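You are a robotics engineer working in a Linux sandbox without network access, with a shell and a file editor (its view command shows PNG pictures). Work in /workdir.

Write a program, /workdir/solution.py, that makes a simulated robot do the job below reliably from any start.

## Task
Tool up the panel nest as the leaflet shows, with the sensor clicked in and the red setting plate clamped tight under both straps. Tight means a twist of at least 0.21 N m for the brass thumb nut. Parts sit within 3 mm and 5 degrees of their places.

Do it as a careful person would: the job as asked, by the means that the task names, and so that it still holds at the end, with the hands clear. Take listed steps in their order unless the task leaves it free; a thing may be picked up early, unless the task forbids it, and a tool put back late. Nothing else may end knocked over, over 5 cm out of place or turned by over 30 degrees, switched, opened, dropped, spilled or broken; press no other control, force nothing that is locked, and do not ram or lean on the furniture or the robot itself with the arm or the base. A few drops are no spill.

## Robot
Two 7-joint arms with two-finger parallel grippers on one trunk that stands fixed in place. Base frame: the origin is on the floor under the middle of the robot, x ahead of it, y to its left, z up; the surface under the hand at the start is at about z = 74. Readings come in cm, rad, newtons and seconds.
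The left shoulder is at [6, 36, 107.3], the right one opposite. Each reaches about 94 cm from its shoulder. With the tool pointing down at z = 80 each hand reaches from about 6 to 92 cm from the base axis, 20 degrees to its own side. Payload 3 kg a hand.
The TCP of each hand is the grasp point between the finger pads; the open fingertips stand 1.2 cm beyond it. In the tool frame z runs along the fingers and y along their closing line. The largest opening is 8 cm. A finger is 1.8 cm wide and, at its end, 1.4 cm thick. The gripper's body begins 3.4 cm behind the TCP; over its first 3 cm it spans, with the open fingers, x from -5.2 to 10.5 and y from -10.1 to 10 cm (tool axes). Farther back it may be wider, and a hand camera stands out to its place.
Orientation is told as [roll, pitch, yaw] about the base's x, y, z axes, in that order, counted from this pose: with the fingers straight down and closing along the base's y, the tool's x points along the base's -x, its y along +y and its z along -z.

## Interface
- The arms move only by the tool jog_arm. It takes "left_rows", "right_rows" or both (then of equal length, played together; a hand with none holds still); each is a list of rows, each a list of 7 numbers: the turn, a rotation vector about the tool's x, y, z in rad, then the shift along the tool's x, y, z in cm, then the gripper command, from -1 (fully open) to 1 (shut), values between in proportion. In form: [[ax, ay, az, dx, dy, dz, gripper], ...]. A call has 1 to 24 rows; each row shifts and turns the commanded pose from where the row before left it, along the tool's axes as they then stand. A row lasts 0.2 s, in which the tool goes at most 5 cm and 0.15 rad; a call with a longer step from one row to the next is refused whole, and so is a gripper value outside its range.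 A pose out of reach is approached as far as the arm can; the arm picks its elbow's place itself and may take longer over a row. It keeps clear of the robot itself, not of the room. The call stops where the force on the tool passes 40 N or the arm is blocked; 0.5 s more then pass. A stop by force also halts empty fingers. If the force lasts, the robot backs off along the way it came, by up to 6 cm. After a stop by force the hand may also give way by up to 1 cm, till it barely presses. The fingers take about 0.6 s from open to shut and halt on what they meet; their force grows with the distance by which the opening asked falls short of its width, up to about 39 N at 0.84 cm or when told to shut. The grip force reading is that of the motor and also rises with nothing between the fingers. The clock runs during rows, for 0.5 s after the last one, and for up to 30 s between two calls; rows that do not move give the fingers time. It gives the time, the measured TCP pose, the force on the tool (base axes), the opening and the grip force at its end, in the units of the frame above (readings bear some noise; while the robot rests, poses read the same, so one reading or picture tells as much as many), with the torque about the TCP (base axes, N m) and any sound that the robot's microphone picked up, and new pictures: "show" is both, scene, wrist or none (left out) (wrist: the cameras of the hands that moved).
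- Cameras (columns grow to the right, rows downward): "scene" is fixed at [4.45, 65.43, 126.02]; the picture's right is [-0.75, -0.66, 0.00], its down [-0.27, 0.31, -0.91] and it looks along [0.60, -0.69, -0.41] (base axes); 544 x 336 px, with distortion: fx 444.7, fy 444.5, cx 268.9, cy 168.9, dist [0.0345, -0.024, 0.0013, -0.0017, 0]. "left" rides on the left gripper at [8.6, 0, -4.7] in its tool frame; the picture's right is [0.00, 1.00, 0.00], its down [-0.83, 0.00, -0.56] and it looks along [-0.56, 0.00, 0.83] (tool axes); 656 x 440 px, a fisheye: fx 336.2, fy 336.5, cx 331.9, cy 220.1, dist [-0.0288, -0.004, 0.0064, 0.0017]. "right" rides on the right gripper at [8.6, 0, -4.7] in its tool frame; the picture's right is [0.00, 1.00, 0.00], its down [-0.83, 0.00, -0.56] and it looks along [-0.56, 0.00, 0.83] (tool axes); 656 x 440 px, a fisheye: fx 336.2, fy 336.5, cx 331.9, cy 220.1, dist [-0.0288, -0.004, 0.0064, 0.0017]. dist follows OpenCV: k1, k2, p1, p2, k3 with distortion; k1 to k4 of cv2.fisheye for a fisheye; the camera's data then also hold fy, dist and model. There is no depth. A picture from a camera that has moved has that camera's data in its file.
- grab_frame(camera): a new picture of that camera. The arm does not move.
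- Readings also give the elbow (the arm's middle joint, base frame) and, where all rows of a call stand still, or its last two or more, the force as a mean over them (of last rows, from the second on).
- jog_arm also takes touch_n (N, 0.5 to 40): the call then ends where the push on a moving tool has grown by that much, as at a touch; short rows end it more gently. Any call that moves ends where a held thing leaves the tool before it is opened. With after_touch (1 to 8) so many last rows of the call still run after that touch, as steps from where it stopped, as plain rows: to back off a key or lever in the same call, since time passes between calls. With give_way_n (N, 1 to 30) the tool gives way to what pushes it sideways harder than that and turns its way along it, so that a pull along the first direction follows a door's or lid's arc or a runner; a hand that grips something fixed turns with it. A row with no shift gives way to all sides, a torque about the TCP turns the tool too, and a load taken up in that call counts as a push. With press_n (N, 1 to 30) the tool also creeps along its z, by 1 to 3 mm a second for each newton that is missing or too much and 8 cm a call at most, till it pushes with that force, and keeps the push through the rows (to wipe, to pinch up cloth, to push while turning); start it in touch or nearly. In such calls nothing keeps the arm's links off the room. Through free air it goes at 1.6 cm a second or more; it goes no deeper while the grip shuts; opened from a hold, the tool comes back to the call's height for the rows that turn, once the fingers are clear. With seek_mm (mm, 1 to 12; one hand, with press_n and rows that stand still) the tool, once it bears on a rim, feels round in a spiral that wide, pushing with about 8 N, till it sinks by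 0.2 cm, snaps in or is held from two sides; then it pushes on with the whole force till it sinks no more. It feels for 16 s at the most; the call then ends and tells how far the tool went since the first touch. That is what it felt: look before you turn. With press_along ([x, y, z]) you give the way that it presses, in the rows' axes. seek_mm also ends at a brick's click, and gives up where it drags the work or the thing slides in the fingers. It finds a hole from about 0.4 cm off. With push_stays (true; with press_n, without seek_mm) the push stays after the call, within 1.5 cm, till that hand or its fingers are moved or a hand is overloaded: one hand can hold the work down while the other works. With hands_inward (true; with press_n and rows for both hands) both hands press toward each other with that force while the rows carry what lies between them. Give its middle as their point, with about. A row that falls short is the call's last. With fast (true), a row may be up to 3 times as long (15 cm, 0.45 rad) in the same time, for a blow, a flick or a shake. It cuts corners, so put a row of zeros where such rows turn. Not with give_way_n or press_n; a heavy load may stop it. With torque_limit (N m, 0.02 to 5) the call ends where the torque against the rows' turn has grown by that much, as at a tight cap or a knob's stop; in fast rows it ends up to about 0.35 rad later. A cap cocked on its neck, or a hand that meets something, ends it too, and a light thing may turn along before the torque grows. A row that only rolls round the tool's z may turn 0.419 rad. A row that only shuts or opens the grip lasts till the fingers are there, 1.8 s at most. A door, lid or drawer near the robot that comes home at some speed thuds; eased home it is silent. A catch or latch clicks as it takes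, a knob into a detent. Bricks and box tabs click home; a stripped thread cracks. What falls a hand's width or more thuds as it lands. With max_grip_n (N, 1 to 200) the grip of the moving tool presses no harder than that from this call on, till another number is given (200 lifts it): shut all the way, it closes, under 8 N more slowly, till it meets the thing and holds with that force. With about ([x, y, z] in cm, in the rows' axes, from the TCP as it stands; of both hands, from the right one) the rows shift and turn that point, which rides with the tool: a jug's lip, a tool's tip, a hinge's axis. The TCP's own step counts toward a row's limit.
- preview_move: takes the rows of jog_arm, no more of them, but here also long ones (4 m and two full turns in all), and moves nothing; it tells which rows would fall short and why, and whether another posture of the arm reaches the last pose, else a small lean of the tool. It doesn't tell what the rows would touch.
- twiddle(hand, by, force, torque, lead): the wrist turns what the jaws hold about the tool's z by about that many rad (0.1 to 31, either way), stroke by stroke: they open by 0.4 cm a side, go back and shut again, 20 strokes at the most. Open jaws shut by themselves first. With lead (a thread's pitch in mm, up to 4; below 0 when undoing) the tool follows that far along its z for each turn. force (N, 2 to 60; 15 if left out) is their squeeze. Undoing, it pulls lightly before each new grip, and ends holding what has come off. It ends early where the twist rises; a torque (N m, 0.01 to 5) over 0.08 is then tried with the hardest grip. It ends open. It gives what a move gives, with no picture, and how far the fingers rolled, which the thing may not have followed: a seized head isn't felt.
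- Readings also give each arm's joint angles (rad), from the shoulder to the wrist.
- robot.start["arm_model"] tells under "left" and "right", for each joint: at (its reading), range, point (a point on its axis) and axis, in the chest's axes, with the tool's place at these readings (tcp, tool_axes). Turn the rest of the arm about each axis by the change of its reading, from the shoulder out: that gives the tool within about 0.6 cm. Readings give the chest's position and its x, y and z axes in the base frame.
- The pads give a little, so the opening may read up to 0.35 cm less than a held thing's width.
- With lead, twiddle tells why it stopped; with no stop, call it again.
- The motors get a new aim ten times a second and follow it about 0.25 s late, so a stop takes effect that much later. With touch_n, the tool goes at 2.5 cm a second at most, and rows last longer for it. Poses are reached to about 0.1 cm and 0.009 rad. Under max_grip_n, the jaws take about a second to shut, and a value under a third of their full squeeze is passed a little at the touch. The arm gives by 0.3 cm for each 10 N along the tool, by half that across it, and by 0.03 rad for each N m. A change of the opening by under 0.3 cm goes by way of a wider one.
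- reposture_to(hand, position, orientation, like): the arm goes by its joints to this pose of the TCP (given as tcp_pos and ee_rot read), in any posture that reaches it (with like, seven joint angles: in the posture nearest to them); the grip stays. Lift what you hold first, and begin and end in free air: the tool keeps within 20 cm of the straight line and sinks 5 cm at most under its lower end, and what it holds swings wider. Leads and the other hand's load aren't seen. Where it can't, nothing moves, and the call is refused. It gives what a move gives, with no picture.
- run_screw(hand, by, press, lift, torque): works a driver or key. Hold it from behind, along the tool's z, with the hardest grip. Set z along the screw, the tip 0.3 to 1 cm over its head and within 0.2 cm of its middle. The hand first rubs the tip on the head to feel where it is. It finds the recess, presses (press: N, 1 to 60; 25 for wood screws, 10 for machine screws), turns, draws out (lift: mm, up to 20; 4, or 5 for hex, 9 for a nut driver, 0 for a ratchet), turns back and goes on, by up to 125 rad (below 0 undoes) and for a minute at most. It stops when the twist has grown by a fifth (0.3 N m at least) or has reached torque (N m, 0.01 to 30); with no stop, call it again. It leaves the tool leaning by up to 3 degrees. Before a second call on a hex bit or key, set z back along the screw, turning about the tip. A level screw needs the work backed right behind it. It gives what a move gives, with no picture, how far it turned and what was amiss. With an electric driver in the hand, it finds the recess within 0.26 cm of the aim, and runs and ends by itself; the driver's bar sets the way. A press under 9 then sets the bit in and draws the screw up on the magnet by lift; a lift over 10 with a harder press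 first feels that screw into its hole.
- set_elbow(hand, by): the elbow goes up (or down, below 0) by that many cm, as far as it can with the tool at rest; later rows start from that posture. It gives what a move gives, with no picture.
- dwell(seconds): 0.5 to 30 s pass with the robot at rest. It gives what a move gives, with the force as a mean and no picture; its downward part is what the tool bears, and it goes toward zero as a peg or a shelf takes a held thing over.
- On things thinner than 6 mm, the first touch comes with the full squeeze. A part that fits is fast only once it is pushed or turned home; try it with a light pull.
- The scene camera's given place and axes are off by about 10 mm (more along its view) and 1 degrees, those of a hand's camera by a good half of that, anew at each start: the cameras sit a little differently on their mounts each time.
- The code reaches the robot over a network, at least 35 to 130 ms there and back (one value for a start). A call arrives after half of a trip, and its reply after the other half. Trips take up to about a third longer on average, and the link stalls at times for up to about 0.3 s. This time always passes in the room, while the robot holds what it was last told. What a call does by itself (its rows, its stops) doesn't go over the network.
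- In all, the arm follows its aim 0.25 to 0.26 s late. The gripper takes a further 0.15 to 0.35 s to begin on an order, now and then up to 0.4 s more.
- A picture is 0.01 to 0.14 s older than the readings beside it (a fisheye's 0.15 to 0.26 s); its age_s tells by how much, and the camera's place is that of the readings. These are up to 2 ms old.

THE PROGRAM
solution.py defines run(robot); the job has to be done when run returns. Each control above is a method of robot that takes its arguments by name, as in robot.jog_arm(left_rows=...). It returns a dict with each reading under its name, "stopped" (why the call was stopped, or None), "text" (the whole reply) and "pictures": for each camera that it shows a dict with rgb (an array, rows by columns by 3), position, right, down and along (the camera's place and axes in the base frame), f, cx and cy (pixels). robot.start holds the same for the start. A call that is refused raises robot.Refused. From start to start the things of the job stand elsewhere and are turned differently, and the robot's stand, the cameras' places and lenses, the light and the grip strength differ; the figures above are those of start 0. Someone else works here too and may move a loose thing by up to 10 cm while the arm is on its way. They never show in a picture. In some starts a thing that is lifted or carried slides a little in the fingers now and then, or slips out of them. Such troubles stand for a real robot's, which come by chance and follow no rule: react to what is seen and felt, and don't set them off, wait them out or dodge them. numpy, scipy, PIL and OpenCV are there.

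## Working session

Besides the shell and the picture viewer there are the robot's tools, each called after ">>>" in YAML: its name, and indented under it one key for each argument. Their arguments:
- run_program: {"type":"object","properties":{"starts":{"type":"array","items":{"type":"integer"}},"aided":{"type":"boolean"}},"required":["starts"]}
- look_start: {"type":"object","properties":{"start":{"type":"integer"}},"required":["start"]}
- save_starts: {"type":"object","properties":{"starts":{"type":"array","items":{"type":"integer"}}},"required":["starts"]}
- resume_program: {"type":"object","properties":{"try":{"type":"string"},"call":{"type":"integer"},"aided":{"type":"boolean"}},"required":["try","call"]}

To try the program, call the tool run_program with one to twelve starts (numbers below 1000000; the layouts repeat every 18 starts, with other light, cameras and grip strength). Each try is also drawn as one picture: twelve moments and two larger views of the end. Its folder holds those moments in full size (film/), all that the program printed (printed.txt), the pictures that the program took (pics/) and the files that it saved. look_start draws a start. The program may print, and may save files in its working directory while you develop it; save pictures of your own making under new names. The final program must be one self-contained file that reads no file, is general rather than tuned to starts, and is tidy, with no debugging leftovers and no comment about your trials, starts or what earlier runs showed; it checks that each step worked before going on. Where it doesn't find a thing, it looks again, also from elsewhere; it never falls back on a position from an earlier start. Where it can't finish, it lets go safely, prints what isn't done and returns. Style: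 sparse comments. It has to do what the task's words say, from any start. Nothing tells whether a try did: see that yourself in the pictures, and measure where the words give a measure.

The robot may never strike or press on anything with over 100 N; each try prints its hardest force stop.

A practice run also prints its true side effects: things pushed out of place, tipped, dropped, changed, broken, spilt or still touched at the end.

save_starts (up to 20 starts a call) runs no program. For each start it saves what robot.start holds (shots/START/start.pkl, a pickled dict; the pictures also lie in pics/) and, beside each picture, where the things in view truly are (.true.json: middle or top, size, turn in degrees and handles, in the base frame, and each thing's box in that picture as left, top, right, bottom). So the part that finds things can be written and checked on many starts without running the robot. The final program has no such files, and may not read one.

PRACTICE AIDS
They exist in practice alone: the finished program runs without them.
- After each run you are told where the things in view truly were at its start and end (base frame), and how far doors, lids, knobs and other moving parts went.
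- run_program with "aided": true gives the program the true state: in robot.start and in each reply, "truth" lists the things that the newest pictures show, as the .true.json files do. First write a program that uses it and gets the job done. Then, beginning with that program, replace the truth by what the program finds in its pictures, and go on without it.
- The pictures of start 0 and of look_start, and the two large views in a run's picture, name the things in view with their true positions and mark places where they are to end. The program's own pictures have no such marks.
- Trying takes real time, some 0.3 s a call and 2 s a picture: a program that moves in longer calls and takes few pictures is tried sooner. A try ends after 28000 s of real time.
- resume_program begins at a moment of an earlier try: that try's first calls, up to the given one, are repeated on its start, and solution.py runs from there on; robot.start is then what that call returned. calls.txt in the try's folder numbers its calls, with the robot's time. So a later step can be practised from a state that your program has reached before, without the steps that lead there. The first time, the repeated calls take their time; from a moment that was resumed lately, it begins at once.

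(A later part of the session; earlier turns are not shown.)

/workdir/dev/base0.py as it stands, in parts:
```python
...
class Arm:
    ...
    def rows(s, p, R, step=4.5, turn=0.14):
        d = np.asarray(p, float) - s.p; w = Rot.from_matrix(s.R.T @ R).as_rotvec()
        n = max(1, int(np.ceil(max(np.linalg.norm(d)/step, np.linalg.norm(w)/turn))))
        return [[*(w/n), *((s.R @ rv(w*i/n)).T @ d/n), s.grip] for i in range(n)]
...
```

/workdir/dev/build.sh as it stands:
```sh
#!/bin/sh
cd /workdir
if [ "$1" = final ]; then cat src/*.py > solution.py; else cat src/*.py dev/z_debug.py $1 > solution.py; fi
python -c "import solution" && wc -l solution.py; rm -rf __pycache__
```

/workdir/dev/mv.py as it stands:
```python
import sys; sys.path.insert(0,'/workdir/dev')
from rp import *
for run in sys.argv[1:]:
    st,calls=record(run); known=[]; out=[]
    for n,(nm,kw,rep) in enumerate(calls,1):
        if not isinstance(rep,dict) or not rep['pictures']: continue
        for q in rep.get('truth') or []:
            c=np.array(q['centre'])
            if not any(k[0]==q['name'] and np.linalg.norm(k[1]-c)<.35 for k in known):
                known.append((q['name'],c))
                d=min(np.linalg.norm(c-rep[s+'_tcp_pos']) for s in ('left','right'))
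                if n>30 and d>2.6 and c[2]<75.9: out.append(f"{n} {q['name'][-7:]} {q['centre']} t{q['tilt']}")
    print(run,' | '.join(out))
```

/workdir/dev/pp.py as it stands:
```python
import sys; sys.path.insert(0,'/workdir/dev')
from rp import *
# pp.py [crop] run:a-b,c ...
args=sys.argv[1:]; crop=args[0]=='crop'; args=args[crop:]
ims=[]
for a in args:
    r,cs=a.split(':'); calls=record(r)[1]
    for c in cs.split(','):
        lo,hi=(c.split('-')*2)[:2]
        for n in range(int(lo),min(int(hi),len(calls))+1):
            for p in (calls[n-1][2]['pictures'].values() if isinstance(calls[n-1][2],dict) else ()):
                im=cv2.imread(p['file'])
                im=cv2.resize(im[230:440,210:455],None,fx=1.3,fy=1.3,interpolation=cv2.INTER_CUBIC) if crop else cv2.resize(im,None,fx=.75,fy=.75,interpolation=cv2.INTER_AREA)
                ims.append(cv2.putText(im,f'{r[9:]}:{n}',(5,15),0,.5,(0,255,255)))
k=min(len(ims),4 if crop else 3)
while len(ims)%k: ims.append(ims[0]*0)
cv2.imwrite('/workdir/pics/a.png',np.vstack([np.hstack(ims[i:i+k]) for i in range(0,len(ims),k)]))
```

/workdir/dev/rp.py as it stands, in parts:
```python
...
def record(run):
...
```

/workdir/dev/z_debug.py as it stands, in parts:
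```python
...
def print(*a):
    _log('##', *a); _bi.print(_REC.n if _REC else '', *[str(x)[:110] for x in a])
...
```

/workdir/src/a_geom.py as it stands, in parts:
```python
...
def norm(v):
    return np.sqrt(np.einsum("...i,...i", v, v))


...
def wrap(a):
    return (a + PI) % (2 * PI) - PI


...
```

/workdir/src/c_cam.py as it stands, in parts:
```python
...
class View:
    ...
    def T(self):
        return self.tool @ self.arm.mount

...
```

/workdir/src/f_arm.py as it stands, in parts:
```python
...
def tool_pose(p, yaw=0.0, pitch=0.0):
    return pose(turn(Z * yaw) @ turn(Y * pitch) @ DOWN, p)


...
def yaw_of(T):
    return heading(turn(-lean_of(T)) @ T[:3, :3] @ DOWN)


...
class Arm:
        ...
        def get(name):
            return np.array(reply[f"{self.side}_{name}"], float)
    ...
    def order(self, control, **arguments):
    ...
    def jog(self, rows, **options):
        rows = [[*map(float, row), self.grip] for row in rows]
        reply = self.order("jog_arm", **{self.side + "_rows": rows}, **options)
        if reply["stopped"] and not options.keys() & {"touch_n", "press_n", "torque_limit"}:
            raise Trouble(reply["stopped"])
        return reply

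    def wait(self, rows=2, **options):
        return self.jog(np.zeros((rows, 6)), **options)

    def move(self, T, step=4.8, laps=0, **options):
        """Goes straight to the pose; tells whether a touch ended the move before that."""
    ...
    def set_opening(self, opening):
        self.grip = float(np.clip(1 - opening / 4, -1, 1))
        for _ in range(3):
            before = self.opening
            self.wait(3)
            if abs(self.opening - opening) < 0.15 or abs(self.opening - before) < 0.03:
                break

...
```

>>> run_program:
  starts: [0,4,11,13,15,16]
  aided: true

```text
start 0: the program ran to its end; ended at 1259 s after 567 calls; force stops 0; side effects: none; picture: runs/009_start0/film.png
truly, at the start (base frame, cm): lifter shoe middle [56.4, 22.0, 75.2], turned 165.0 degrees; corner locator middle [66.3, 16.2, 75.4], turned -98.0 degrees; lifter shoe middle [53.2, 16.9, 75.2], turned 135.0 degrees; corner locator middle [59.7, 9.9, 75.4], turned 85.0 degrees; lifter shoe middle [49.8, -3.2, 75.2], turned 96.0 degrees; corner locator middle [88.9, 22.6, 75.4], turned 1.0 degrees; lifter shoe middle [81.1, 7.6, 75.2], turned -16.0 degrees; corner locator middle [52.1, 2.0, 75.4], turned 167.0 degrees; setting plate middle [74.4, -35.2, 75.7], turned -6.0 degrees; clamp riser middle [64.3, -27.8, 75.1], turned -135.0 degrees; strap clamp middle [51.4, -15.2, 74.5], turned -16.0 degrees; clamp riser middle [77.3, -6.8, 75.1], turned 163.0 degrees; strap clamp middle [60.5, -44.4, 74.5], turned 13.0 degrees; gloss sensor middle [75.1, 40.3, 75.0], turned -154.0 degrees; brass thumb nut middle [78.8, -21.2, 74.9], turned 123.0 degrees; brass thumb nut middle [78.3, -44.5, 74.9], turned -71.0 degrees
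truly, at the end (base frame, cm): lifter shoe middle [63.0, -8.4, 76.0], turned 171.0 degrees; corner locator middle [69.2, -10.8, 76.5], turned -90.0 degrees; lifter shoe middle [67.0, -1.6, 76.0], turned 66.0 degrees; corner locator middle [60.7, 0.8, 76.5], turned 90.0 degrees; lifter shoe middle [63.0, -1.6, 76.0], turned 68.0 degrees; corner locator middle [69.2, 0.7, 76.5], turned 0.0 degrees; lifter shoe middle [67.0, -8.4, 76.0], turned -30.0 degrees; corner locator middle [60.7, -10.8, 76.5], turned -180.0 degrees; setting plate middle [65.0, -5.1, 78.8], turned 90.0 degrees; clamp riser middle [65.0, -14.5, 77.1], turned -132.0 degrees; strap clamp middle [65.0, -12.9, 78.6], turned -90.0 degrees; clamp riser middle [65.0, 4.5, 77.1], turned -108.0 degrees; strap clamp middle [64.9, 2.9, 78.6], turned 90.0 degrees; gloss sensor middle [65.0, -5.0, 76.0], turned 179.0 degrees; brass thumb nut middle [65.0, 4.5, 80.0], turned 104.0 degrees; brass thumb nut middle [65.0, -14.5, 80.0], turned -104.0 degrees
206 Setback: the corner locator slipped out of the fingers
502 nut 3.4931831852012465 0.6175270052721655
504 nut 3.183461646498472 0.6188960866627482
506 nut 3.06050432774272 0.6139009285699496
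514 nut 3.570956046149732 0.6312320267797292
516 nut 3.244298245021554 0.5978615600224091
518 nut 3.050453041631897 0.6902216952092923

start 4: the program ran to its end; ended at 1305 s after 562 calls; force stops 0; side effects: none; picture: runs/009_start4/film.png
truly, at the start (base frame, cm): lifter shoe middle [51.9, 21.0, 75.2], turned 56.0 degrees; corner locator middle [69.3, 48.4, 75.4], turned -119.0 degrees; lifter shoe middle [77.9, 23.0, 75.2], turned -124.0 degrees; corner locator middle [77.1, 7.4, 75.4], turned 131.0 degrees; lifter shoe middle [52.8, -3.3, 75.2], turned -39.0 degrees; corner locator middle [58.2, 34.2, 75.4], turned 17.0 degrees; lifter shoe middle [70.8, 45.6, 75.1], turned 165.0 degrees; corner locator middle [75.4, -4.0, 75.4], turned 83.0 degrees; setting plate middle [47.4, -18.6, 75.7], turned 74.0 degrees; clamp riser middle [75.1, -14.0, 75.1], turned -121.0 degrees; strap clamp middle [84.2, -41.0, 74.5], turned -73.0 degrees; clamp riser middle [49.2, 1.7, 75.1], turned 38.0 degrees; strap clamp middle [66.6, -23.4, 74.5], turned 112.0 degrees; gloss sensor middle [49.2, 11.6, 75.0], turned 173.0 degrees; brass thumb nut middle [58.1, -37.4, 74.9], turned -146.0 degrees; brass thumb nut middle [58.7, -23.7, 74.9], turned 14.0 degrees
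truly, at the end (base frame, cm): lifter shoe middle [63.0, -3.4, 76.0], turned 66.0 degrees; corner locator middle [60.8, -5.7, 76.5], turned -180.0 degrees; lifter shoe middle [63.0, 3.4, 76.0], turned 142.0 degrees; corner locator middle [69.3, 5.8, 76.5], turned 0.0 degrees; lifter shoe middle [67.0, 3.4, 76.0], turned -13.0 degrees; corner locator middle [69.3, -5.7, 76.5], turned -90.0 degrees; lifter shoe middle [67.0, -3.4, 76.0], turned -139.0 degrees; corner locator middle [60.7, 5.8, 76.5], turned 90.0 degrees; setting plate middle [65.0, 0.1, 78.8], turned 90.0 degrees; clamp riser middle [65.0, -9.5, 77.1], turned -132.0 degrees; strap clamp middle [65.1, -7.9, 78.6], turned -90.0 degrees; clamp riser middle [65.0, 9.5, 77.1], turned 102.0 degrees; strap clamp middle [65.0, 7.9, 78.6], turned 91.0 degrees; gloss sensor middle [65.0, 0.0, 76.0], turned -163.0 degrees; brass thumb nut middle [65.0, -9.5, 80.0], turned -165.0 degrees; brass thumb nut middle [65.0, 9.5, 80.0], turned -8.0 degrees
492 nut 3.495008031335601 0.7285514778328696
494 nut 3.218219472347741 0.6871658951887852
496 nut 3.120874982881233 0.6415728727788732
498 nut 3.0997549196293903 0.670205278899695
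506 nut 3.491248619777835 0.6187313326772872
508 nut 3.3018289560551466 0.6584397545639094
510 nut 3.1258247280042752 0.6986703161859009
512 nut 3.0730625585210305 0.6060366448296705

start 11: the program ran to its end; ended at 1423 s after 606 calls; force stops 0; side effects: none; picture: runs/009_start11/film.png
truly, at the start (base frame, cm): lifter shoe middle [55.5, 36.1, 75.2], turned 33.0 degrees; corner locator middle [61.9, 18.0, 74.8], turned -70.0 degrees; lifter shoe middle [87.7, 38.9, 75.2], turned -29.0 degrees; corner locator middle [49.7, 15.3, 75.4], turned 92.0 degrees; lifter shoe middle [80.3, 7.7, 75.2], turned -174.0 degrees; corner locator middle [80.0, -0.5, 75.4], turned 32.0 degrees; lifter shoe middle [58.9, -9.6, 75.2], turned -39.0 degrees; corner locator middle [84.9, -4.3, 75.4], turned 143.0 degrees; setting plate middle [80.2, -25.4, 75.7], turned -174.0 degrees; clamp riser middle [57.2, -4.1, 75.1], turned 107.0 degrees; strap clamp middle [74.2, -36.0, 74.5], turned 30.0 degrees; clamp riser middle [59.2, -18.4, 75.1], turned -37.0 degrees; strap clamp middle [64.8, -46.8, 74.5], turned 11.0 degrees; gloss sensor middle [83.8, 26.9, 75.0], turned 114.0 degrees; brass thumb nut middle [60.4, -35.9, 74.9], turned -19.0 degrees; brass thumb nut middle [92.1, -33.6, 74.9], turned -66.0 degrees
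truly, at the end (base frame, cm): lifter shoe middle [72.0, -1.6, 76.0], turned 22.0 degrees; corner locator middle [74.3, -10.8, 76.6], turned -90.0 degrees; lifter shoe middle [68.0, -8.4, 76.0], turned -132.0 degrees; corner locator middle [65.7, 0.8, 76.6], turned 90.0 degrees; lifter shoe middle [72.0, -8.4, 76.0], turned 166.0 degrees; corner locator middle [74.3, 0.8, 76.5], turned 0.0 degrees; lifter shoe middle [68.0, -1.6, 76.0], turned -35.0 degrees; corner locator middle [65.7, -10.8, 76.6], turned 180.0 degrees; setting plate middle [69.9, -5.1, 78.8], turned -90.0 degrees; clamp riser middle [70.0, 4.6, 77.1], turned 102.0 degrees; strap clamp middle [70.0, 2.9, 78.6], turned 90.0 degrees; clamp riser middle [70.0, -14.5, 77.1], turned -32.0 degrees; strap clamp middle [69.9, -13.0, 78.6], turned -90.0 degrees; brass thumb nut middle [70.0, -14.5, 80.0], turned -21.0 degrees; brass thumb nut middle [70.0, 4.5, 80.0], turned -93.0 degrees
139 Setback: the lifter shoe was not seen in its place
171 Setback: the lifter shoe was not seen in its place
249 Setback: no free way for the right arm
290 Setback: the fingers met something on their way to the corner locator
369 Setback: the setting plate was not seen in its place
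529 Setback: the thumb nut was not seen in its place
539 nut 3.449504277140619 0.5093886496036392
541 nut 3.192711408551361 0.6093752343517688
543 nut 3.051033018124542 0.7279748783044842
552 nut 3.450586354144207 0.5681709915896229
554 nut 3.2429025742702606 0.5497594955178138
556 nut 3.063720361074374 0.6159314973226869

start 13: the program ran to its end; ended at 1431 s after 608 calls; force stops 0; side effects: none; picture: runs/009_start13/film.png
truly, at the start (base frame, cm): lifter shoe middle [51.0, 26.9, 75.2], turned 132.0 degrees; corner locator middle [75.0, 45.6, 75.7], turned 80.0 degrees; lifter shoe middle [60.1, 30.0, 75.2], turned 103.0 degrees; corner locator middle [51.3, 46.9, 75.4], turned 77.0 degrees; lifter shoe middle [78.6, 38.3, 75.1], turned -173.0 degrees; corner locator middle [80.1, 30.3, 75.4], turned 10.0 degrees; lifter shoe middle [89.7, 31.5, 75.2], turned -87.0 degrees; corner locator middle [79.7, 16.4, 75.4], turned -88.0 degrees; setting plate middle [75.1, -12.6, 75.7], turned 62.0 degrees; clamp riser middle [56.1, -28.4, 75.1], turned 180.0 degrees; strap clamp middle [90.1, -24.1, 74.5], turned -124.0 degrees; clamp riser middle [55.1, -11.6, 75.1], turned 124.0 degrees; strap clamp middle [54.7, -37.3, 74.5], turned 17.0 degrees; gloss sensor middle [80.2, 7.3, 75.0], turned -164.0 degrees; brass thumb nut middle [67.3, -47.8, 74.9], turned 132.0 degrees; brass thumb nut middle [84.1, -32.6, 74.9], turned 172.0 degrees
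truly, at the end (base frame, cm): corner locator middle [60.8, 10.8, 76.5], turned 90.0 degrees; corner locator middle [69.2, -0.7, 76.5], turned -90.0 degrees; corner locator middle [69.3, 10.7, 76.5], turned 0.0 degrees; corner locator middle [60.7, -0.7, 76.5], turned 179.0 degrees; setting plate middle [65.0, 5.0, 78.8], turned 90.0 degrees; clamp riser middle [65.0, -4.5, 77.1], turned -83.0 degrees; strap clamp middle [65.1, -2.8, 78.6], turned -90.0 degrees; clamp riser middle [64.9, 14.5, 77.1], turned -118.0 degrees; strap clamp middle [65.0, 12.9, 78.6], turned 91.0 degrees; brass thumb nut middle [65.0, -4.5, 80.0], turned 119.0 degrees; brass thumb nut middle [65.0, 14.5, 80.0], turned 160.0 degrees
203 Setback: the lifter shoe was not seen in its place
347 Setback: the setting plate was not seen in its place
356 Setback: the clamp riser is no longer where it was
392 Setback: the clamp riser is no longer where it was
397 Setback: the clamp riser is no longer where it was
540 nut 3.6123657212089313 0.6065156722912619
542 nut 3.3470483723623374 0.7601379915027233
544 nut 3.108019820907998 0.7039027657084065
546 nut 3.0480482078013296 0.6033065112813513
554 nut 3.5022621114172665 0.7851225124541009
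556 nut 3.1921947951777696 0.7054390871350962
558 nut 3.0567355788640924 0.5952572110820449

start 15: the program ran to its end; ended at 1427 s after 603 calls; force stops 0; side effects: none; picture: runs/009_start15/film.png
truly, at the start (base frame, cm): lifter shoe middle [67.3, 45.5, 75.1], turned 173.0 degrees; corner locator middle [62.1, 44.9, 75.4], turned -159.0 degrees; lifter shoe middle [49.6, 18.8, 75.2], turned 146.0 degrees; corner locator middle [42.5, 35.6, 75.4], turned 90.0 degrees; lifter shoe middle [69.8, 13.4, 74.8], turned 103.0 degrees; corner locator middle [75.0, 11.7, 75.4], turned -156.0 degrees; lifter shoe middle [51.0, 27.4, 75.1], turned -127.0 degrees; corner locator middle [45.1, 14.5, 75.4], turned -40.0 degrees; setting plate middle [66.2, -34.0, 75.7], turned -11.0 degrees; clamp riser middle [44.2, -35.0, 75.1], turned 13.0 degrees; strap clamp middle [52.0, -16.6, 74.5], turned -27.0 degrees; clamp riser middle [51.8, -22.1, 75.1], turned 42.0 degrees; strap clamp middle [73.4, -6.7, 74.5], turned -47.0 degrees; gloss sensor middle [71.6, 2.0, 75.0], turned -147.0 degrees; brass thumb nut middle [70.4, -20.5, 74.9], turned 33.0 degrees; brass thumb nut middle [74.2, -48.7, 74.9], turned 57.0 degrees
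truly, at the end (base frame, cm): lifter shoe middle [58.0, 3.4, 76.0], turned 154.0 degrees; corner locator middle [64.3, -5.8, 76.5], turned -90.0 degrees; lifter shoe middle [62.0, 3.4, 76.0], turned -161.0 degrees; corner locator middle [55.7, 5.7, 76.5], turned 90.0 degrees; lifter shoe middle [58.0, -3.4, 76.0], turned -168.0 degrees; corner locator middle [55.8, -5.8, 76.5], turned 180.0 degrees; lifter shoe middle [62.0, -3.4, 76.0], turned 153.0 degrees; corner locator middle [64.2, 5.7, 76.5], turned 0.0 degrees; setting plate middle [60.0, 0.0, 78.8], turned 90.0 degrees; clamp riser middle [60.0, -9.5, 77.1], turned -20.0 degrees; strap clamp middle [60.0, 7.9, 78.6], turned 90.0 degrees; clamp riser middle [60.0, 9.6, 77.1], turned 57.0 degrees; strap clamp middle [60.1, -7.9, 78.6], turned -92.0 degrees; gloss sensor middle [60.0, 0.0, 76.0], turned -147.0 degrees; brass thumb nut middle [60.0, 9.5, 80.0], turned 11.0 degrees; brass thumb nut middle [60.0, -9.5, 80.0], turned 35.0 degrees
136 Setback: the lifter shoe is no longer where it was
533 nut 3.6232272558036698 0.5679807270875149
535 nut 3.3127938436769426 0.6303087175559162
537 nut 3.1220094724134952 0.6453657887987851
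539 nut 3.1005440139999934 0.6442376170748244
547 nut 3.565799165654937 0.6428313593832331
549 nut 3.3974516752696218 0.6639223645695735
551 nut 3.119590319648168 0.6230518182169009
553 nut 3.0994392309725214 0.6149190355905191

start 16: the program ran to its end; ended at 636 s after 353 calls; force stops 0; side effects: ns corner2 is still touched; picture: runs/009_start16/film.png
truly, at the start (base frame, cm): lifter shoe middle [51.6, 3.9, 75.1], turned 12.0 degrees; corner locator middle [72.3, 2.1, 75.4], turned -75.0 degrees; lifter shoe middle [56.7, 39.5, 75.2], turned -154.0 degrees; corner locator middle [71.3, 20.6, 75.4], turned -117.0 degrees; lifter shoe middle [72.6, 9.5, 75.2], turned 87.0 degrees; corner locator middle [61.8, 23.8, 75.5], turned -16.0 degrees; lifter shoe middle [69.0, -7.3, 75.2], turned 26.0 degrees; corner locator middle [38.6, 14.7, 75.4], turned -80.0 degrees; setting plate middle [59.6, -31.8, 75.7], turned 112.0 degrees; clamp riser middle [48.7, -11.8, 75.1], turned -52.0 degrees; strap clamp middle [77.6, -42.6, 74.5], turned -74.0 degrees; clamp riser middle [67.9, -47.8, 75.1], turned -82.0 degrees; strap clamp middle [54.7, -46.3, 74.5], turned -151.0 degrees; gloss sensor middle [79.7, 8.2, 75.0], turned -158.0 degrees; brass thumb nut middle [69.8, -28.3, 74.9], turned 15.0 degrees; brass thumb nut middle [45.2, -28.5, 74.9], turned -95.0 degrees
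truly, at the end (base frame, cm): lifter shoe middle [58.0, -6.6, 76.0], turned -171.0 degrees; corner locator middle [64.3, -4.3, 76.5], turned 0.0 degrees; lifter shoe middle [58.0, -13.4, 76.0], turned 87.0 degrees; corner locator middle [55.7, -15.7, 76.5], turned -179.0 degrees; lifter shoe middle [62.0, -13.4, 76.0], turned 35.0 degrees; corner locator middle [40.2, 8.0, 95.2], turned 76.0 degrees; lifter shoe middle [62.0, -6.6, 76.0], turned 79.0 degrees; corner locator middle [64.2, -15.8, 76.5], turned -90.0 degrees; setting plate middle [59.6, -31.8, 75.7], turned 112.0 degrees; clamp riser middle [48.7, -11.8, 75.1], turned -52.0 degrees; strap clamp middle [77.6, -42.6, 74.5], turned -74.0 degrees; clamp riser middle [67.9, -47.8, 75.1], turned -82.0 degrees; strap clamp middle [54.7, -46.3, 74.5], turned -151.0 degrees; gloss sensor middle [60.0, -10.0, 76.0], turned -157.0 degrees; brass thumb nut middle [69.8, -28.3, 74.9], turned 15.0 degrees; brass thumb nut middle [45.2, -28.5, 74.9], turned -95.0 degrees
292 Setback: the corner locator sits badly in the fingers
314 Setback: the corner locator sits badly in the fingers
353 Setback: no free way for the right arm
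353 Setback: no free way for the left arm
353 Setback: no free way for the left arm
353 Setback: no free way for the left arm
353 Setback: no free way for the left arm
353 Setback: no free way for the left arm
353 Setback: no free way for the left arm
353 Setback: no free way for the left arm
353 Setback: no free way for the left arm
353 Setback: no free way for the left arm
353 Setback: no free way for the left arm
353 Setback: no free way for the left arm
353 Setback: no free way for the left arm
353 Setback: no free way for the left arm
353 Setback: no free way for the left arm
353 Setback: no free way for the left arm
353 Setback: no free way for the left arm
353 Setback: no free way for the left arm
353 Setback: no free way for the left arm
353 Setback: no free way for the left arm
353 Setback: no free way for the left arm
353 Setback: no free way for the left arm
353 Setback: no free way for the left arm
353 Setback: no free way for the left arm
353 Setback: no free way for the left arm
353 Not done: too many setbacks
```

```bash
cd /workdir; dev/lg 009_start0 499 507 | cut -c1-330; cat > dev/nut.py <<'EOF'
import sys; sys.path.insert(0,'/workdir/dev')
from rp import *
for run in sys.argv[1:]:
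    st,calls=record(run); line=[]
    for n,(nm,kw,rep) in enumerate(calls,1):
        side=kw.get('hand') or ('left' if 'left_rows' in kw else 'right'); rows=kw.get(side+'_rows')
        if nm=='twiddle': print(run,n,'tw',rep.get('fingers rolled'),str(rep['stopped'])[:30],'z',rep[side+'_tcp_pos'][2]) if rep['stopped'] else 0
        if rows and len(rows)==4 and abs(rows[0][2]-.06)<1e-6 and not any(rows[1][:6]): line.append('%.2f/%.2f'%(rep[side+'_moment'][2],rep[side+'_ee_rot'][2])); g=rep[side+'_gripper_force'],rep[side+'_opening'],rep[side+'_force']
        elif line: print(' '.join(line),'end %.2f'%rep[side+'_moment'][2],g); line=[]
EOF
python dev/nut.py 009_start{0,4,11,13,15}
```

```text
499 798s R 2r [64.96 4.45 83.64] [0 0 -0.01] F [0 2 0] Mz 0.03 o 4.16 
500 800s R 9r {'touch_n': 5} [64.97 4.48 81.71] [0 0 0] F [0 0 0] Mz 0.03 o 4.16 
501 864s R twiddle {'by': 15.5, 'force': 15, 'torque': 0.08, 'lead': 1.25} [65.03 4.5 81.38] [0.01 0.01 0.2 ] F [1 1 -1] Mz 0.02 o 4.3 fingers rolled: 15.499|strokes: 6
502 865s R 1r LOOK [65.03 4.5 81.38] [0.01 0.01 0.2 ] F [0 0 -1] Mz 0.02 o 4.3 
## nut 3.4931831852012465 0.6175270052721655
503 930s R twiddle {'by': 15.5, 'force': 15, 'torque': 0.08, 'lead': 1.25} [65.05 4.41 81.08] [0.02 0.02 0.39] F [0 -1 0] Mz 0.01 o 4.15 fingers rolled: 15.499|strokes: 7
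504 931s R 1r LOOK [65.05 4.41 81.08] [0.02 0.02 0.39] F [0 0 0] Mz 0.01 o 4.15 
## nut 3.183461646498472 0.6188960866627482
505 977s R twiddle {'by': 15.5, 'force': 15, 'torque': 0.08, 'lead': 1.25} [65.03 4.51 80.96] [0.02 0.02 0.85] F [0 0 -1] Mz 0.05 o 4.15 fingers rolled: 6.493|strokes: 6|stopped: the twist at the wrist rose to the torque asked for
506 978s R 1r LOOK [65.03 4.51 80.96] [0.02 0.02 0.85] F [0 0 0] Mz 0.01 o 4.15 
## nut 3.06050432774272 0.6139009285699496
> let_go right 4.20 [0 0 4]
507 979s R 3r [65.03 4.51 80.96] [0.02 0.02 0.85] F [0 0 0] Mz 0.01 o 4.15 
009_start0 505 tw 6.493 the twist at the wrist rose to z 80.96
009_start0 517 tw 9.687 the twist at the wrist rose to z 80.91
0.12/0.99 0.08/0.94 0.06/0.87 -0.06/0.81 0.18/0.76 0.12/0.69 0.13/0.64 0.31/0.58 0.37/0.52 0.27/0.46 0.33/0.40 0.35/0.34 0.19/0.28 0.21/0.22 end 0.13 (38.9, 2.71, [-0.5, -0.1, 2.1])
-0.02/-0.06 -0.04/-0.12 0.04/-0.18 0.11/-0.23 0.20/-0.30 0.22/-0.36 0.15/-0.41 0.23/-0.47 0.34/-0.53 0.25/-0.59 0.14/-0.66 0.27/-0.71 0.17/-0.78 0.04/-0.84 end -0.17 (39.0, 2.72, [-2.0, -0.2, 0.3])
009_start4 497 tw 2.339 the twist at the wrist rose to z 80.91
009_start4 511 tw 2.496 the twist at the wrist rose to z 80.92
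0.03/-2.68 -0.06/-2.74 0.07/-2.79 0.13/-2.85 0.08/-2.91 0.22/-2.97 0.12/-3.03 0.17/-3.09 0.11/3.13 0.19/3.07 0.06/3.01 0.07/2.95 -0.01/2.89 0.01/2.83 end -0.11 (21.1, 2.73, [0.2, 2.6, -0.3])
0.05/2.56 0.07/2.50 -0.02/2.43 0.02/2.37 0.01/2.32 0.10/2.26 0.14/2.20 0.17/2.14 0.17/2.08 0.15/2.02 0.14/1.96 0.12/1.90 0.05/1.83 0.04/1.77 end 0.00 (21.0, 2.77, [4.8, 0.4, 0.9])
009_start11 542 tw 6.545 the twist at the wrist rose to z 80.87
009_start11 555 tw 9.355 the twist at the wrist rose to z 80.97
0.06/1.52 0.08/1.46 0.17/1.40 0.04/1.34 0.04/1.28 -0.08/1.22 0.08/1.16 0.20/1.10 0.27/1.04 0.12/0.98 0.43/0.92 0.46/0.86 0.11/0.80 0.32/0.74 end -0.01 (39.7, 2.71, [-2.9, 2.0, 0.8])
0.04/0.47 0.10/0.41 0.22/0.35 0.14/0.29 0.16/0.23 0.21/0.17 0.15/0.11 0.11/0.05 0.04/-0.01 0.05/-0.07 0.14/-0.13 -0.08/-0.20 -0.02/-0.26 0.00/-0.31 end 0.02 (39.4, 2.69, [-1.2, 3.1, 0.0])
009_start13 545 tw 1.937 the twist at the wrist rose to z 80.82
009_start13 557 tw 6.021 the twist at the wrist rose to z 80.85
0.11/0.47 0.11/0.41 0.07/0.35 0.12/0.29 0.09/0.23 0.08/0.17 0.00/0.11 -0.04/0.05 -0.01/-0.01 0.09/-0.07 0.20/-0.13 0.09/-0.19 0.12/-0.25 0.13/-0.31 end 0.04 (22.0, 2.75, [-1.7, -5.6, -0.9])
0.08/-0.05 0.04/-0.12 0.07/-0.17 0.12/-0.23 0.23/-0.29 0.17/-0.35 0.15/-0.41 0.18/-0.47 0.02/-0.53 -0.07/-0.59 0.02/-0.65 0.01/-0.72 -0.03/-0.78 0.15/-0.83 end 0.09 (22.3, 2.7, [0.7, -0.5, -0.4])
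009_start15 538 tw 0.733 the twist at the wrist rose to z 80.99
009_start15 552 tw 1.484 the twist at the wrist rose to z 81.23
0.04/0.47 0.09/0.41 0.04/0.35 0.05/0.28 -0.02/0.23 -0.02/0.16 0.07/0.11 0.13/0.04 0.17/-0.01 0.21/-0.07 0.16/-0.13 0.11/-0.19 0.11/-0.25 0.05/-0.32 end -0.04 (23.0, 2.76, [-1.1, 2.9, 1.2])
0.05/-0.06 0.03/-0.12 0.13/-0.18 0.14/-0.23 0.18/-0.30 0.05/-0.36 0.03/-0.42 -0.01/-0.48 -0.10/-0.54 0.06/-0.60 0.17/-0.65 0.18/-0.71 0.15/-0.77 0.11/-0.83 end 0.02 (23.4, 2.73, [0.1, -0.4, 0.3])
```

```bash
cd /workdir && dev/lg 009_start16 278 353 | grep -v '^[0-9]' | cut -c1-220 | awk '!s[$0]++' | head -60; dev/lg 009_start16 349 353 | grep '^[0-9]' | cut -c1-200
```

```text
< inspect (v,v) 0s
> taking left corner locator[61.39 24.35 75.09] t90 s0.76 f
< taking (inf,None) 0s
> taking right corner locator[61.39 24.35 75.09] t90 s0.76 f
< taking (2.00,G(p[-1.99 0.6 1.2 ] y[0 -1 0] z[0.83 0 0.56] w1.2 o2.4)) 1s
< taking (1.71,G(p[-1.86 0.6 1.14] y[0 1 0] z[0.98 0 0.2 ] w1.2 o2.4)) 1s
< taking (1.37,G(p[-1.59 0.6 1.05] y[0 -1 0] z[1 0 0] w1.2 o2.4)) 1s
> pick right corner locator[61.39 24.35 75.09] t90 s0.76 G(p[-1.86 0.6 1.14] y[0 1 0] z[0.98 0 0.2 ] w1.2 o2.4) (v,v)
> see_held right
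 held moved [0 0 0] [0 0 0] mid [0.57 -0.45 1.85] score 0.85
> hand_over right
## Setback: the corner locator sits badly in the fingers
> recover
> put_down right
> let_go right 2.82 [0 0 4]
> inspect [46.92 -38.96 75.08]
< inspect (v,v) 1s
> taking right corner locator[46.94 -38.95 75.09] t90 s0.87 f
< taking (inf,None) 1s
> taking left corner locator[46.94 -38.95 75.09] t90 s0.87 f
< taking (1.27,G(p[-1.71 0.6 1.05] y[0 1 0] z[1 0 0] w1.2 o2.4)) 2s
> pick right corner locator[46.94 -38.95 75.09] t90 s0.87 G(p[-1.71 0.6 1.05] y[0 1 0] z[1 0 0] w1.2 o2.4) (v,v)
 held moved [0 0 0] [0 0 0] mid [0.08 -0.45 1.75] score 0.86
> let_go right 2.85 [-0.01 0 4 ]
> inspect [47.02 -39.01 75.1 ]
> taking right corner locator[47.03 -38.99 75.09] t90 s0.80 f
> taking left corner locator[47.03 -38.99 75.09] t90 s0.80 f
< taking (1.65,G(p[-1.71 0.6 1.05] y[0 1 0] z[1 0 0] w1.2 o2.4)) 2s
< taking (1.44,G(p[-1.56 0.6 1.45] y[0 1 0] z[0.92 0 -0.38] w1.2 o2.4)) 2s
> pick right corner locator[47.03 -38.99 75.09] t90 s0.80 G(p[-1.71 0.6 1.05] y[0 1 0] z[1 0 0] w1.2 o2.4) (v,v)
 held moved [0 0 0] [0 0 0] mid [-0.06 -0.45 1.86] score 0.86
 held moved [0 0 0] [0 0 0] mid [-0.06 -0.45 1.86] score 0.84
> see_held right (v)
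 held moved [0 0 0] [0 0 0] mid [-0.06 -0.45 1.86] score 0.81
> let_go right 2.34 [-1.11 -4.23 4.1 ]
## Setback: no free way for the right arm
> seat left
## Setback: no free way for the left arm
## Not done: too many setbacks
349 629s L 3r [42.09 1.27 87.61] [0.36 -0.75 -1.83] F [-1 0 0] Mz 0.02 o 2.96 
350 630s L 3r [42.09 1.27 87.61] [0.36 -0.75 -1.83] F [-1 -1 0] Mz 0.02 o 2.96 
351 631s R 3r [40.9 -0.58 88.65] [-0.36 -0.75 1.82] F [-1 0 0] Mz -0.02 o 2.34 
352 633s R 7r [39.75 -4.7 92.91] [-0.36 -0.75 1.82] F [0 -1 -1] Mz -0.02 o 2.34 
353 636s L 7r [40.17 9.2 95.26] [0.36 -0.75 -1.82] F [-1 1 -1] Mz 0.01 o 2.96 
```

```bash
cd /workdir && grep -n twiddle runs/009_start4/calls.txt | cut -c1-150; grep -n twiddle runs/009_start0/calls.txt | cut -c1-150; python - <<'EOF'
import sys; sys.path.insert(0,'/workdir/dev')
from rp import *
for run in ('009_start4','009_start0','008_start2'):
    st,calls=record(run)
    for n,(nm,kw,rep) in enumerate(calls,1):
        if nm=='twiddle':
            s=kw['hand']; nx=calls[n][2]
            print(run,n,kw['force'],kw['torque'],rep.get('fingers rolled'),rep.get('strokes'),str(rep['stopped'])[:20],[(t['centre'][2],t['yaw']) for t in nx.get('truth') or [] if 'nut' in t['name'] and np.linalg.norm(np.array(t['centre'])-rep[s+'_tcp_pos'])<3] if nx['pictures'] else '')
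    print(sorted({round(rep[s+'_gripper_force']) for nm,kw,rep in calls for s in ('left','right') if isinstance(rep,dict)}))
EOF
python dev/pp.py crop 009_start4:492-498
```

```text
491:491 833.0 s twiddle
493:493 896.3 s twiddle
495:495 964.6 s twiddle
497:497 991.6 s twiddle
505:505 1056.2 s twiddle
507:507 1125.3 s twiddle
509:509 1194.8 s twiddle
511:511 1222.0 s twiddle
501:501 864.0 s twiddle
503:503 930.1 s twiddle
505:505 977.2 s twiddle
513:513 1048.4 s twiddle
515:515 1112.7 s twiddle
517:517 1180.6 s twiddle
009_start4 491 15 0.08 15.499 6 None [(80.4, -154.0)]
009_start4 493 15 0.08 12.409 7 None [(80.2, -144.0)]
009_start4 495 15 0.08 7.278 10 None [(80.1, 160.0)]
009_start4 497 15 0.08 2.339 3 the twist at the wri [(80.0, 6.0)]
009_start4 505 15 0.08 15.499 6 None [(80.4, 47.0)]
009_start4 507 15 0.08 10.838 8 None [(80.2, 150.0)]
009_start4 509 15 0.08 8.517 9 None [(80.1, 30.0)]
009_start4 511 15 0.08 2.496 5 the twist at the wri [(80.0, -150.0)]
[0, 20, 21, 22]
009_start0 501 15 0.08 15.499 6 None [(80.4, -34.0)]
009_start0 503 15 0.08 15.499 7 None [(80.1, 158.0)]
009_start0 505 15 0.08 6.493 6 the twist at the wri [(80.0, 124.0)]
009_start0 513 15 0.08 12.392 8 None [(80.5, -66.0)]
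009_start0 515 15 0.08 15.499 6 None [(80.2, 125.0)]
009_start0 517 15 0.08 9.687 8 the twist at the wri [(80.0, -84.0)]
[0, 30, 38, 39, 40]
008_start2 547 20 0.3 19.548 7 None 
008_start2 548 20 0.3 15.708 6 None 
008_start2 549 20 0.3 9.669 7 None 
008_start2 550 20 0.3 11.973 8 the twist at the wri 
008_start2 581 20 0.3 20.595 7 None 
008_start2 582 20 0.3 15.708 6 None 
008_start2 583 20 0.3 8.36 7 None 
008_start2 584 20 0.3 13.806 6 None 
[0, 26, 27, 28]
```

View /workdir/pics/a.png

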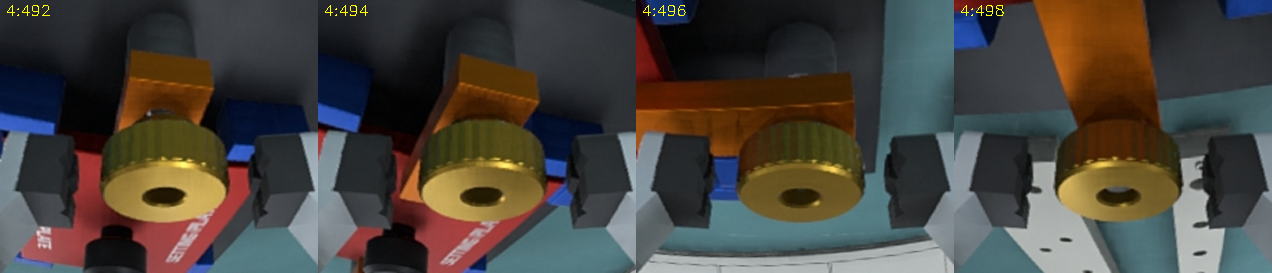

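```bash
cd /workdir && cat > dev/e5.py <<'EOF'

def run(robot):
    left,right=Arm(robot,'left'),Arm(robot,'right'); left.partner,right.partner=right,left
    arm=min((left,right),key=lambda a:a.T[2,3])
    def nut():
        r=arm.wait(1,show='wrist'); return [(t['centre'][2],t['yaw']) for t in r['truth'] if 'nut' in t['name'] and norm(np.array(t['centre'])-arm.T[:3,3])<3]+[t['yaw'] for t in r['truth'] if 'strap' in t['name'] and norm(np.array(t['centre'])-arm.T[:3,3])<4]
    T0=tool_pose(arm.T[:3,3],yaw_of(arm.T)+.4)
    _bi.print('start',nut(),arm.T[:3,3])
    for limit,rate in ((.1,.03),(.14,.03),(.18,.03),(.22,.03),(.22,.03),(.26,.03),(.3,.03),(.3,.1),(.35,.1),(.5,.1)):
        arm.move(T0,1); arm.set_opening(0); y0=yaw_of(arm.T); m0=arm.moment[2]
        r=arm.jog([(0,0,rate,0,0,0)]*int(.7/rate),torque_limit=limit); m=arm.moment[2]; f=arm.force; y=wrap(y0-yaw_of(arm.T))
        arm.set_opening(4.2)
        _bi.print(limit,rate,'stop' if r['stopped'] else 'none','hand %.1f'%np.degrees(y),m0,m,f,nut())
    for tq in (.21,.25,.3,.5):
        arm.move(T0,1)
        r=arm.order('twiddle',hand=arm.side,by=2,force=60,torque=tq,lead=1.25)
        _bi.print('tw',tq,r['fingers rolled'],r['strokes'],r['stopped'],arm.T[2,3],nut())
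EOF
dev/build.sh dev/e5.py
```

```text
1670 solution.py
```

>>> resume_program:
  try: "009_start4"
  call: 498
  aided: true

```text
start 4: the program ran to its end; ended at 1121 s after 73 calls; force stops 0; side effects: none; picture: runs/010_start4/film.png
truly, at the start (base frame, cm): lifter shoe middle [51.9, 21.0, 75.2], turned 56.0 degrees; corner locator middle [69.3, 48.4, 75.4], turned -119.0 degrees; lifter shoe middle [77.9, 23.0, 75.2], turned -124.0 degrees; corner locator middle [77.1, 7.4, 75.4], turned 131.0 degrees; lifter shoe middle [52.8, -3.3, 75.2], turned -39.0 degrees; corner locator middle [58.2, 34.2, 75.4], turned 17.0 degrees; lifter shoe middle [70.8, 45.6, 75.1], turned 165.0 degrees; corner locator middle [75.4, -4.0, 75.4], turned 83.0 degrees; setting plate middle [47.4, -18.6, 75.7], turned 74.0 degrees; clamp riser middle [75.1, -14.0, 75.1], turned -121.0 degrees; strap clamp middle [84.2, -41.0, 74.5], turned -73.0 degrees; clamp riser middle [49.2, 1.7, 75.1], turned 38.0 degrees; strap clamp middle [66.6, -23.4, 74.5], turned 112.0 degrees; gloss sensor middle [49.2, 11.6, 75.0], turned 173.0 degrees; brass thumb nut middle [58.1, -37.4, 74.9], turned -146.0 degrees; brass thumb nut middle [58.7, -23.7, 74.9], turned 14.0 degrees
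truly, at the end (base frame, cm): lifter shoe middle [63.0, -3.4, 76.0], turned 66.0 degrees; corner locator middle [60.8, -5.7, 76.5], turned -180.0 degrees; lifter shoe middle [63.0, 3.4, 76.0], turned 142.0 degrees; corner locator middle [69.3, 5.8, 76.5], turned 0.0 degrees; lifter shoe middle [67.0, 3.4, 76.0], turned -13.0 degrees; corner locator middle [69.3, -5.7, 76.5], turned -90.0 degrees; lifter shoe middle [67.0, -3.4, 76.0], turned -139.0 degrees; corner locator middle [60.7, 5.8, 76.5], turned 90.0 degrees; setting plate middle [65.0, 0.1, 78.8], turned 90.0 degrees; clamp riser middle [65.0, -9.5, 77.1], turned -132.0 degrees; strap clamp middle [65.1, -7.9, 78.6], turned -90.0 degrees; clamp riser middle [65.0, 9.5, 77.1], turned 102.0 degrees; strap clamp middle [65.0, 7.9, 78.6], turned 91.0 degrees; gloss sensor middle [65.0, 0.0, 76.0], turned -163.0 degrees; brass thumb nut middle [65.0, -9.5, 80.8], turned -146.0 degrees; brass thumb nut middle [65.0, 9.5, 80.0], turned -9.0 degrees
start [(80.0, 6.0), 91.0] [65.01  9.48 80.89]
0.1 0.03 stop hand 0.6 0.09 -0.05 [-0.2 -1.1  0.6] [(80.0, 4.0), 91.0]
0.14 0.03 stop hand 1.6 0.08 -0.01 [0.5 0.4 0.4] [(80.0, 1.0), 91.0]
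0.18 0.03 stop hand 1.0 0.11 -0.14 [0.8 0.  0.1] [(80.0, -1.0), 91.0]
0.22 0.03 stop hand 1.0 -0.02 -0.2 [-0.6  0.5  0. ] [(80.0, -2.0), 91.0]
0.22 0.03 stop hand 1.1 0.04 -0.18 [-0.7 -2.3  1.4] [(80.0, -2.0), 91.0]
0.26 0.03 stop hand 1.5 -0.01 -0.14 [ 0.6  0.7 -0.5] [(80.0, -3.0), 91.0]
0.3 0.03 stop hand 3.2 -0.07 -0.19 [1.2 1.8 0. ] [(80.0, -4.0), 91.0]
0.3 0.1 stop hand 6.0 -0.09 0.03 [-0.9  1.8  0.7] [(80.0, -6.0), 91.0]
0.35 0.1 none hand 34.4 -0.07 -0.04 [-2.3  1.7 -0.5] [(80.0, -7.0), 91.0]
0.5 0.1 none hand 34.5 -0.09 0.11 [-3.2 -0.2  2.2] [(80.0, -7.0), 91.0]
tw 0.21 0.035 2 the twist at the wrist rose to the torque asked for 80.86 [(80.0, -8.0), 91.0]
tw 0.25 0.035 2 the twist at the wrist rose to the torque asked for 80.88 [(80.0, -8.0), 91.0]
tw 0.3 0.192 2 the twist at the wrist rose to the torque asked for 80.88 [(80.0, -9.0), 91.0]
tw 0.5 2.007 2 None 80.92 [(80.0, -9.0), 91.0]
```

```bash
cd /workdir; cat dev/x1.py; dev/lg 009_start11 240 252 | cut -c1-170 | tail -22; dev/lg 009_start11 282 292 | cut -c1-170 | tail -17
```

```text
import sys; sys.path.insert(0,'/workdir/dev')
from rp import *
for run in sys.argv[1:]:
    ns=program(run); r=Replay(run); J=ns['Job']; out=[]; ns['print']=lambda *a:None
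    look=J.look
    def lk(self,arm):
        v=look(self,arm)
        out.append(dict(n=r.n,view=pack(v),held=arm.held and (arm.held.kind.name,arm.held.T),nest=self.bench.nest,leaflet=self.bench.fixtures[-1].T,loose=[(t.kind.name,t.T) for t in self.bench.loose],placed=[(t.kind.name,t.T) for t in self.bench.placed],truth=r.calls[r.n-1][2].get('truth')))
        return v
    J.look=lk
    try: ns['run'](r)
    except End: pass
    print(run,r.n); pickle.dump(out,open(f'/workdir/runs/{run}/looks.pkl','wb'))
240 464s L 1r LOOK [61.54 17.61 78.98] [0.01 0.78 -1.21] F [0 -1 0] Mz 0.02 o 3.2 
241 465s L 1r [61.42 17.65 78.57] [0.01 0.78 -1.21] F [0 0 0] Mz 0.03 o 3.2 
242 466s L 5r {'touch_n': 5} [61.47 17.61 77.52] [-0.01 0.79 -1.22] F [0 1 -1] Mz 0.0 o 3.2 
243 468s L 4r {'touch_n': 4} [61.51 17.6 77.1 ] [-0.01 0.79 -1.22] F [1 0 0] Mz 0.02 o 3.2 
244 469s L 3r [61.5 17.6 77.09] [-0.01 0.79 -1.22] F [1 1 0] Mz -0.01 o 1.91 
245 471s L 3r [61.5 17.6 77.09] [-0.01 0.79 -1.22] F [-1 0 0] Mz 0.02 o 1.91 
246 472s L 5r [61.57 17.74 81.05] [-0.01 0.79 -1.22] F [0 0 0] Mz -0.04 o 1.91 
> see_held left
247 473s L 1r LOOK [61.55 17.7 81.06] [-0.01 0.79 -1.22] F [0 1 -1] Mz -0.01 o 1.91 
 held moved [0 0 0] [0 0 0] mid [-0.99 0 1.34] score 0.76
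> hand_over left
248 475s L 4r [61.53 17.75 83.03] [-0.01 0.79 -1.22] F [0 0 -1] Mz -0.01 o 1.91 
249 480s L 22r [40.39 0.38 88.33] [-0.78 -0.26 -0.01] F [0 -1 0] Mz 0.01 o 1.91 
## Setback: no free way for the right arm
> recover
> put_down left
250 484s L 10r [48.86 30.11 81.76] [-0.01 -0.01 0 ] F [-1 1 0] Mz -0.01 o 1.91 
> see_held left
251 484s L 1r LOOK [48.87 30.1 81.76] [-0.01 -0.01 0 ] F [1 1 0] Mz 0.0 o 1.91 
 held moved [0 0 0.04] [0 0 0] mid [-0.99 0 1.38] score 0.83
252 487s L 8r {'touch_n': 4} [49.02 29.89 78.03] [0 0 0] F [-1 0 0] Mz 0.02 o 1.91 
< taking (inf,None) 1s
> taking right corner locator[50.15 30.13 75.01] t90 s0.50 f
< taking (inf,None) 1s
> taking left corner locator[50.15 30.13 75.01] t90 s0.50 f
< taking (1.21,G(p[-1.71 0.6 1.05] y[0 -1 0] z[1 0 0] w1.2 o2.4)) 2s
> pick left corner locator[50.15 30.13 75.01] t90 s0.50 G(p[-1.71 0.6 1.05] y[0 -1 0] z[1 0 0] w1.2 o2.4) (v,v)
285 543s L 14r [49.77 30.1 80.27] [0 -0.01 -1.55] F [0 1 0] Mz 0.0 o 4.21 
286 545s L 3r [49.77 30.09 80.27] [0 -0.01 -1.55] F [0 0 0] Mz -0.03 o 2.41 
287 546s L 2r [49.75 30.2 78.91] [0.01 0 -1.55] F [0 -1 0] Mz 0.0 o 2.41 
288 547s L 1r LOOK [49.74 30.19 78.91] [0 0 -1.55] F [1 0 -1] Mz 0.03 o 2.41 
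289 548s L 1r [49.61 30.23 78.37] [0.01 0 -1.57] F [0 0 0] Mz 0.0 o 2.41 
290 549s L 5r {'touch_n': 5} [49.76 30.21 78.14] [0 0 -1.57] F [0 0 0] Mz -0.03 o 2.41 stopped in row 4: TOUCH
## Setback: the fingers met something on their way to the corner locator
> recover
291 551s L 5r [49.47 30.25 83.12] [0 0 -1.57] F [0 0 0] Mz 0.0 o 2.41 
> inspect [50.15 30.13 75.01]
292 552s L 5r [44.03 25.85 84.41] [0 0 -1.57] F [0 0 1] Mz 0.0 o 2.41 
```

```bash
cd /workdir && dev/lg 009_start13 347 405 | grep -v '^[0-9]' | cut -c1-150 | grep -v -E 'see_held|^< inspect'; dev/lg 009_start15 128 150 | grep -v '^[0-9]' | cut -c1-150| grep -v -E 'see_held|^< inspect'; python dev/mv.py 009_start{0,4,11,13,15,16}
```

```text
## Setback: the setting plate was not seen in its place
> recover
> inspect [65 5.02 77.02] 12 16
> inspect [60.29 4 77.02]
## Setback: the clamp riser is no longer where it was
> recover
> inspect [55.1 -11.51 76.09]
> taking left clamp riser[55.07 -11.64 76.09] t0 s0.82 f
< taking (0.34,G(p[0 0 1.84] y[-0.72 -0.7 0 ] z[0 0 -1] w2.0 o3.2)) 1s
> pick left clamp riser[55.07 -11.64 76.09] t0 s0.82 G(p[0 0 1.84] y[-0.72 -0.7 0 ] z[0 0 -1] w2.0 o3.2) (v,v)
 held moved [0 0 0] [0 0 0] mid [0.1 0 -0.28] score 0.82
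> seat left
 held moved [0 0 0] [0 0 0] mid [0.1 0 -0.28] score 0.80
> let_go left 3.20 [0 0 4]
> inspect [56.06 -28.4 76.09]
> taking right clamp riser[56.1 -28.4 76.09] t0 s0.81 f
< taking (0.32,G(p[0 0 1.84] y[-0.19 0.98 0 ] z[0 0 -1] w2.0 o3.2)) 1s
> pick right clamp riser[56.1 -28.4 76.09] t0 s0.81 G(p[0 0 1.84] y[-0.19 0.98 0 ] z[0 0 -1] w2.0 o3.2) (v,v)
## Setback: the clamp riser is no longer where it was
> recover
> inspect [56.1 -28.4 76.09]
## Setback: the clamp riser is no longer where it was
> recover
> inspect [56.1 -28.4 75.02] 12 16
> inspect [57.23 -18.5 76.09]
> let_go left 2.90 [0 0 4]
> inspect [50.98 27.4 74.62]
## Setback: the lifter shoe is no longer where it was
> recover
> inspect [48.01 35.64 74.62]
> taking left lifter shoe[48.02 35.66 74.62] t180 s0.63 f
< taking (inf,None) 4s
> taking right lifter shoe[48.02 35.66 74.62] t180 s0.63 f
< taking (inf,None) 5s
> taking left lifter shoe[48.02 35.66 74.62] t180 s0.63 f
< taking (0.87,G(p[0 0 -1.39] y[0.44 0.9 0 ] z[0 0 1] w0.8 o2.0)) 3s
> pick left lifter shoe[48.02 35.66 74.62] t180 s0.63 G(p[0 0 -1.39] y[0.44 0.9 0 ] z[0 0 1] w0.8 o2.0) (v,v)
009_start0 210 locator [60.1, 9.9, 75.4] t28 | 290 locator [50.2, 20.5, 75.4] t28
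009_start4 
009_start11 257 locator [50.6, 30.6, 75.5] t90 | 293 locator [49.6, 30.5, 74.8] t90 | 315 locator [50.4, 21.7, 75.4] t28
009_start13 392 p riser [57.2, -18.5, 75.1] t0
009_start15 111 er shoe [48.0, 35.7, 75.1] t180
009_start16 301 locator [47.4, -39.5, 75.5] t90
```

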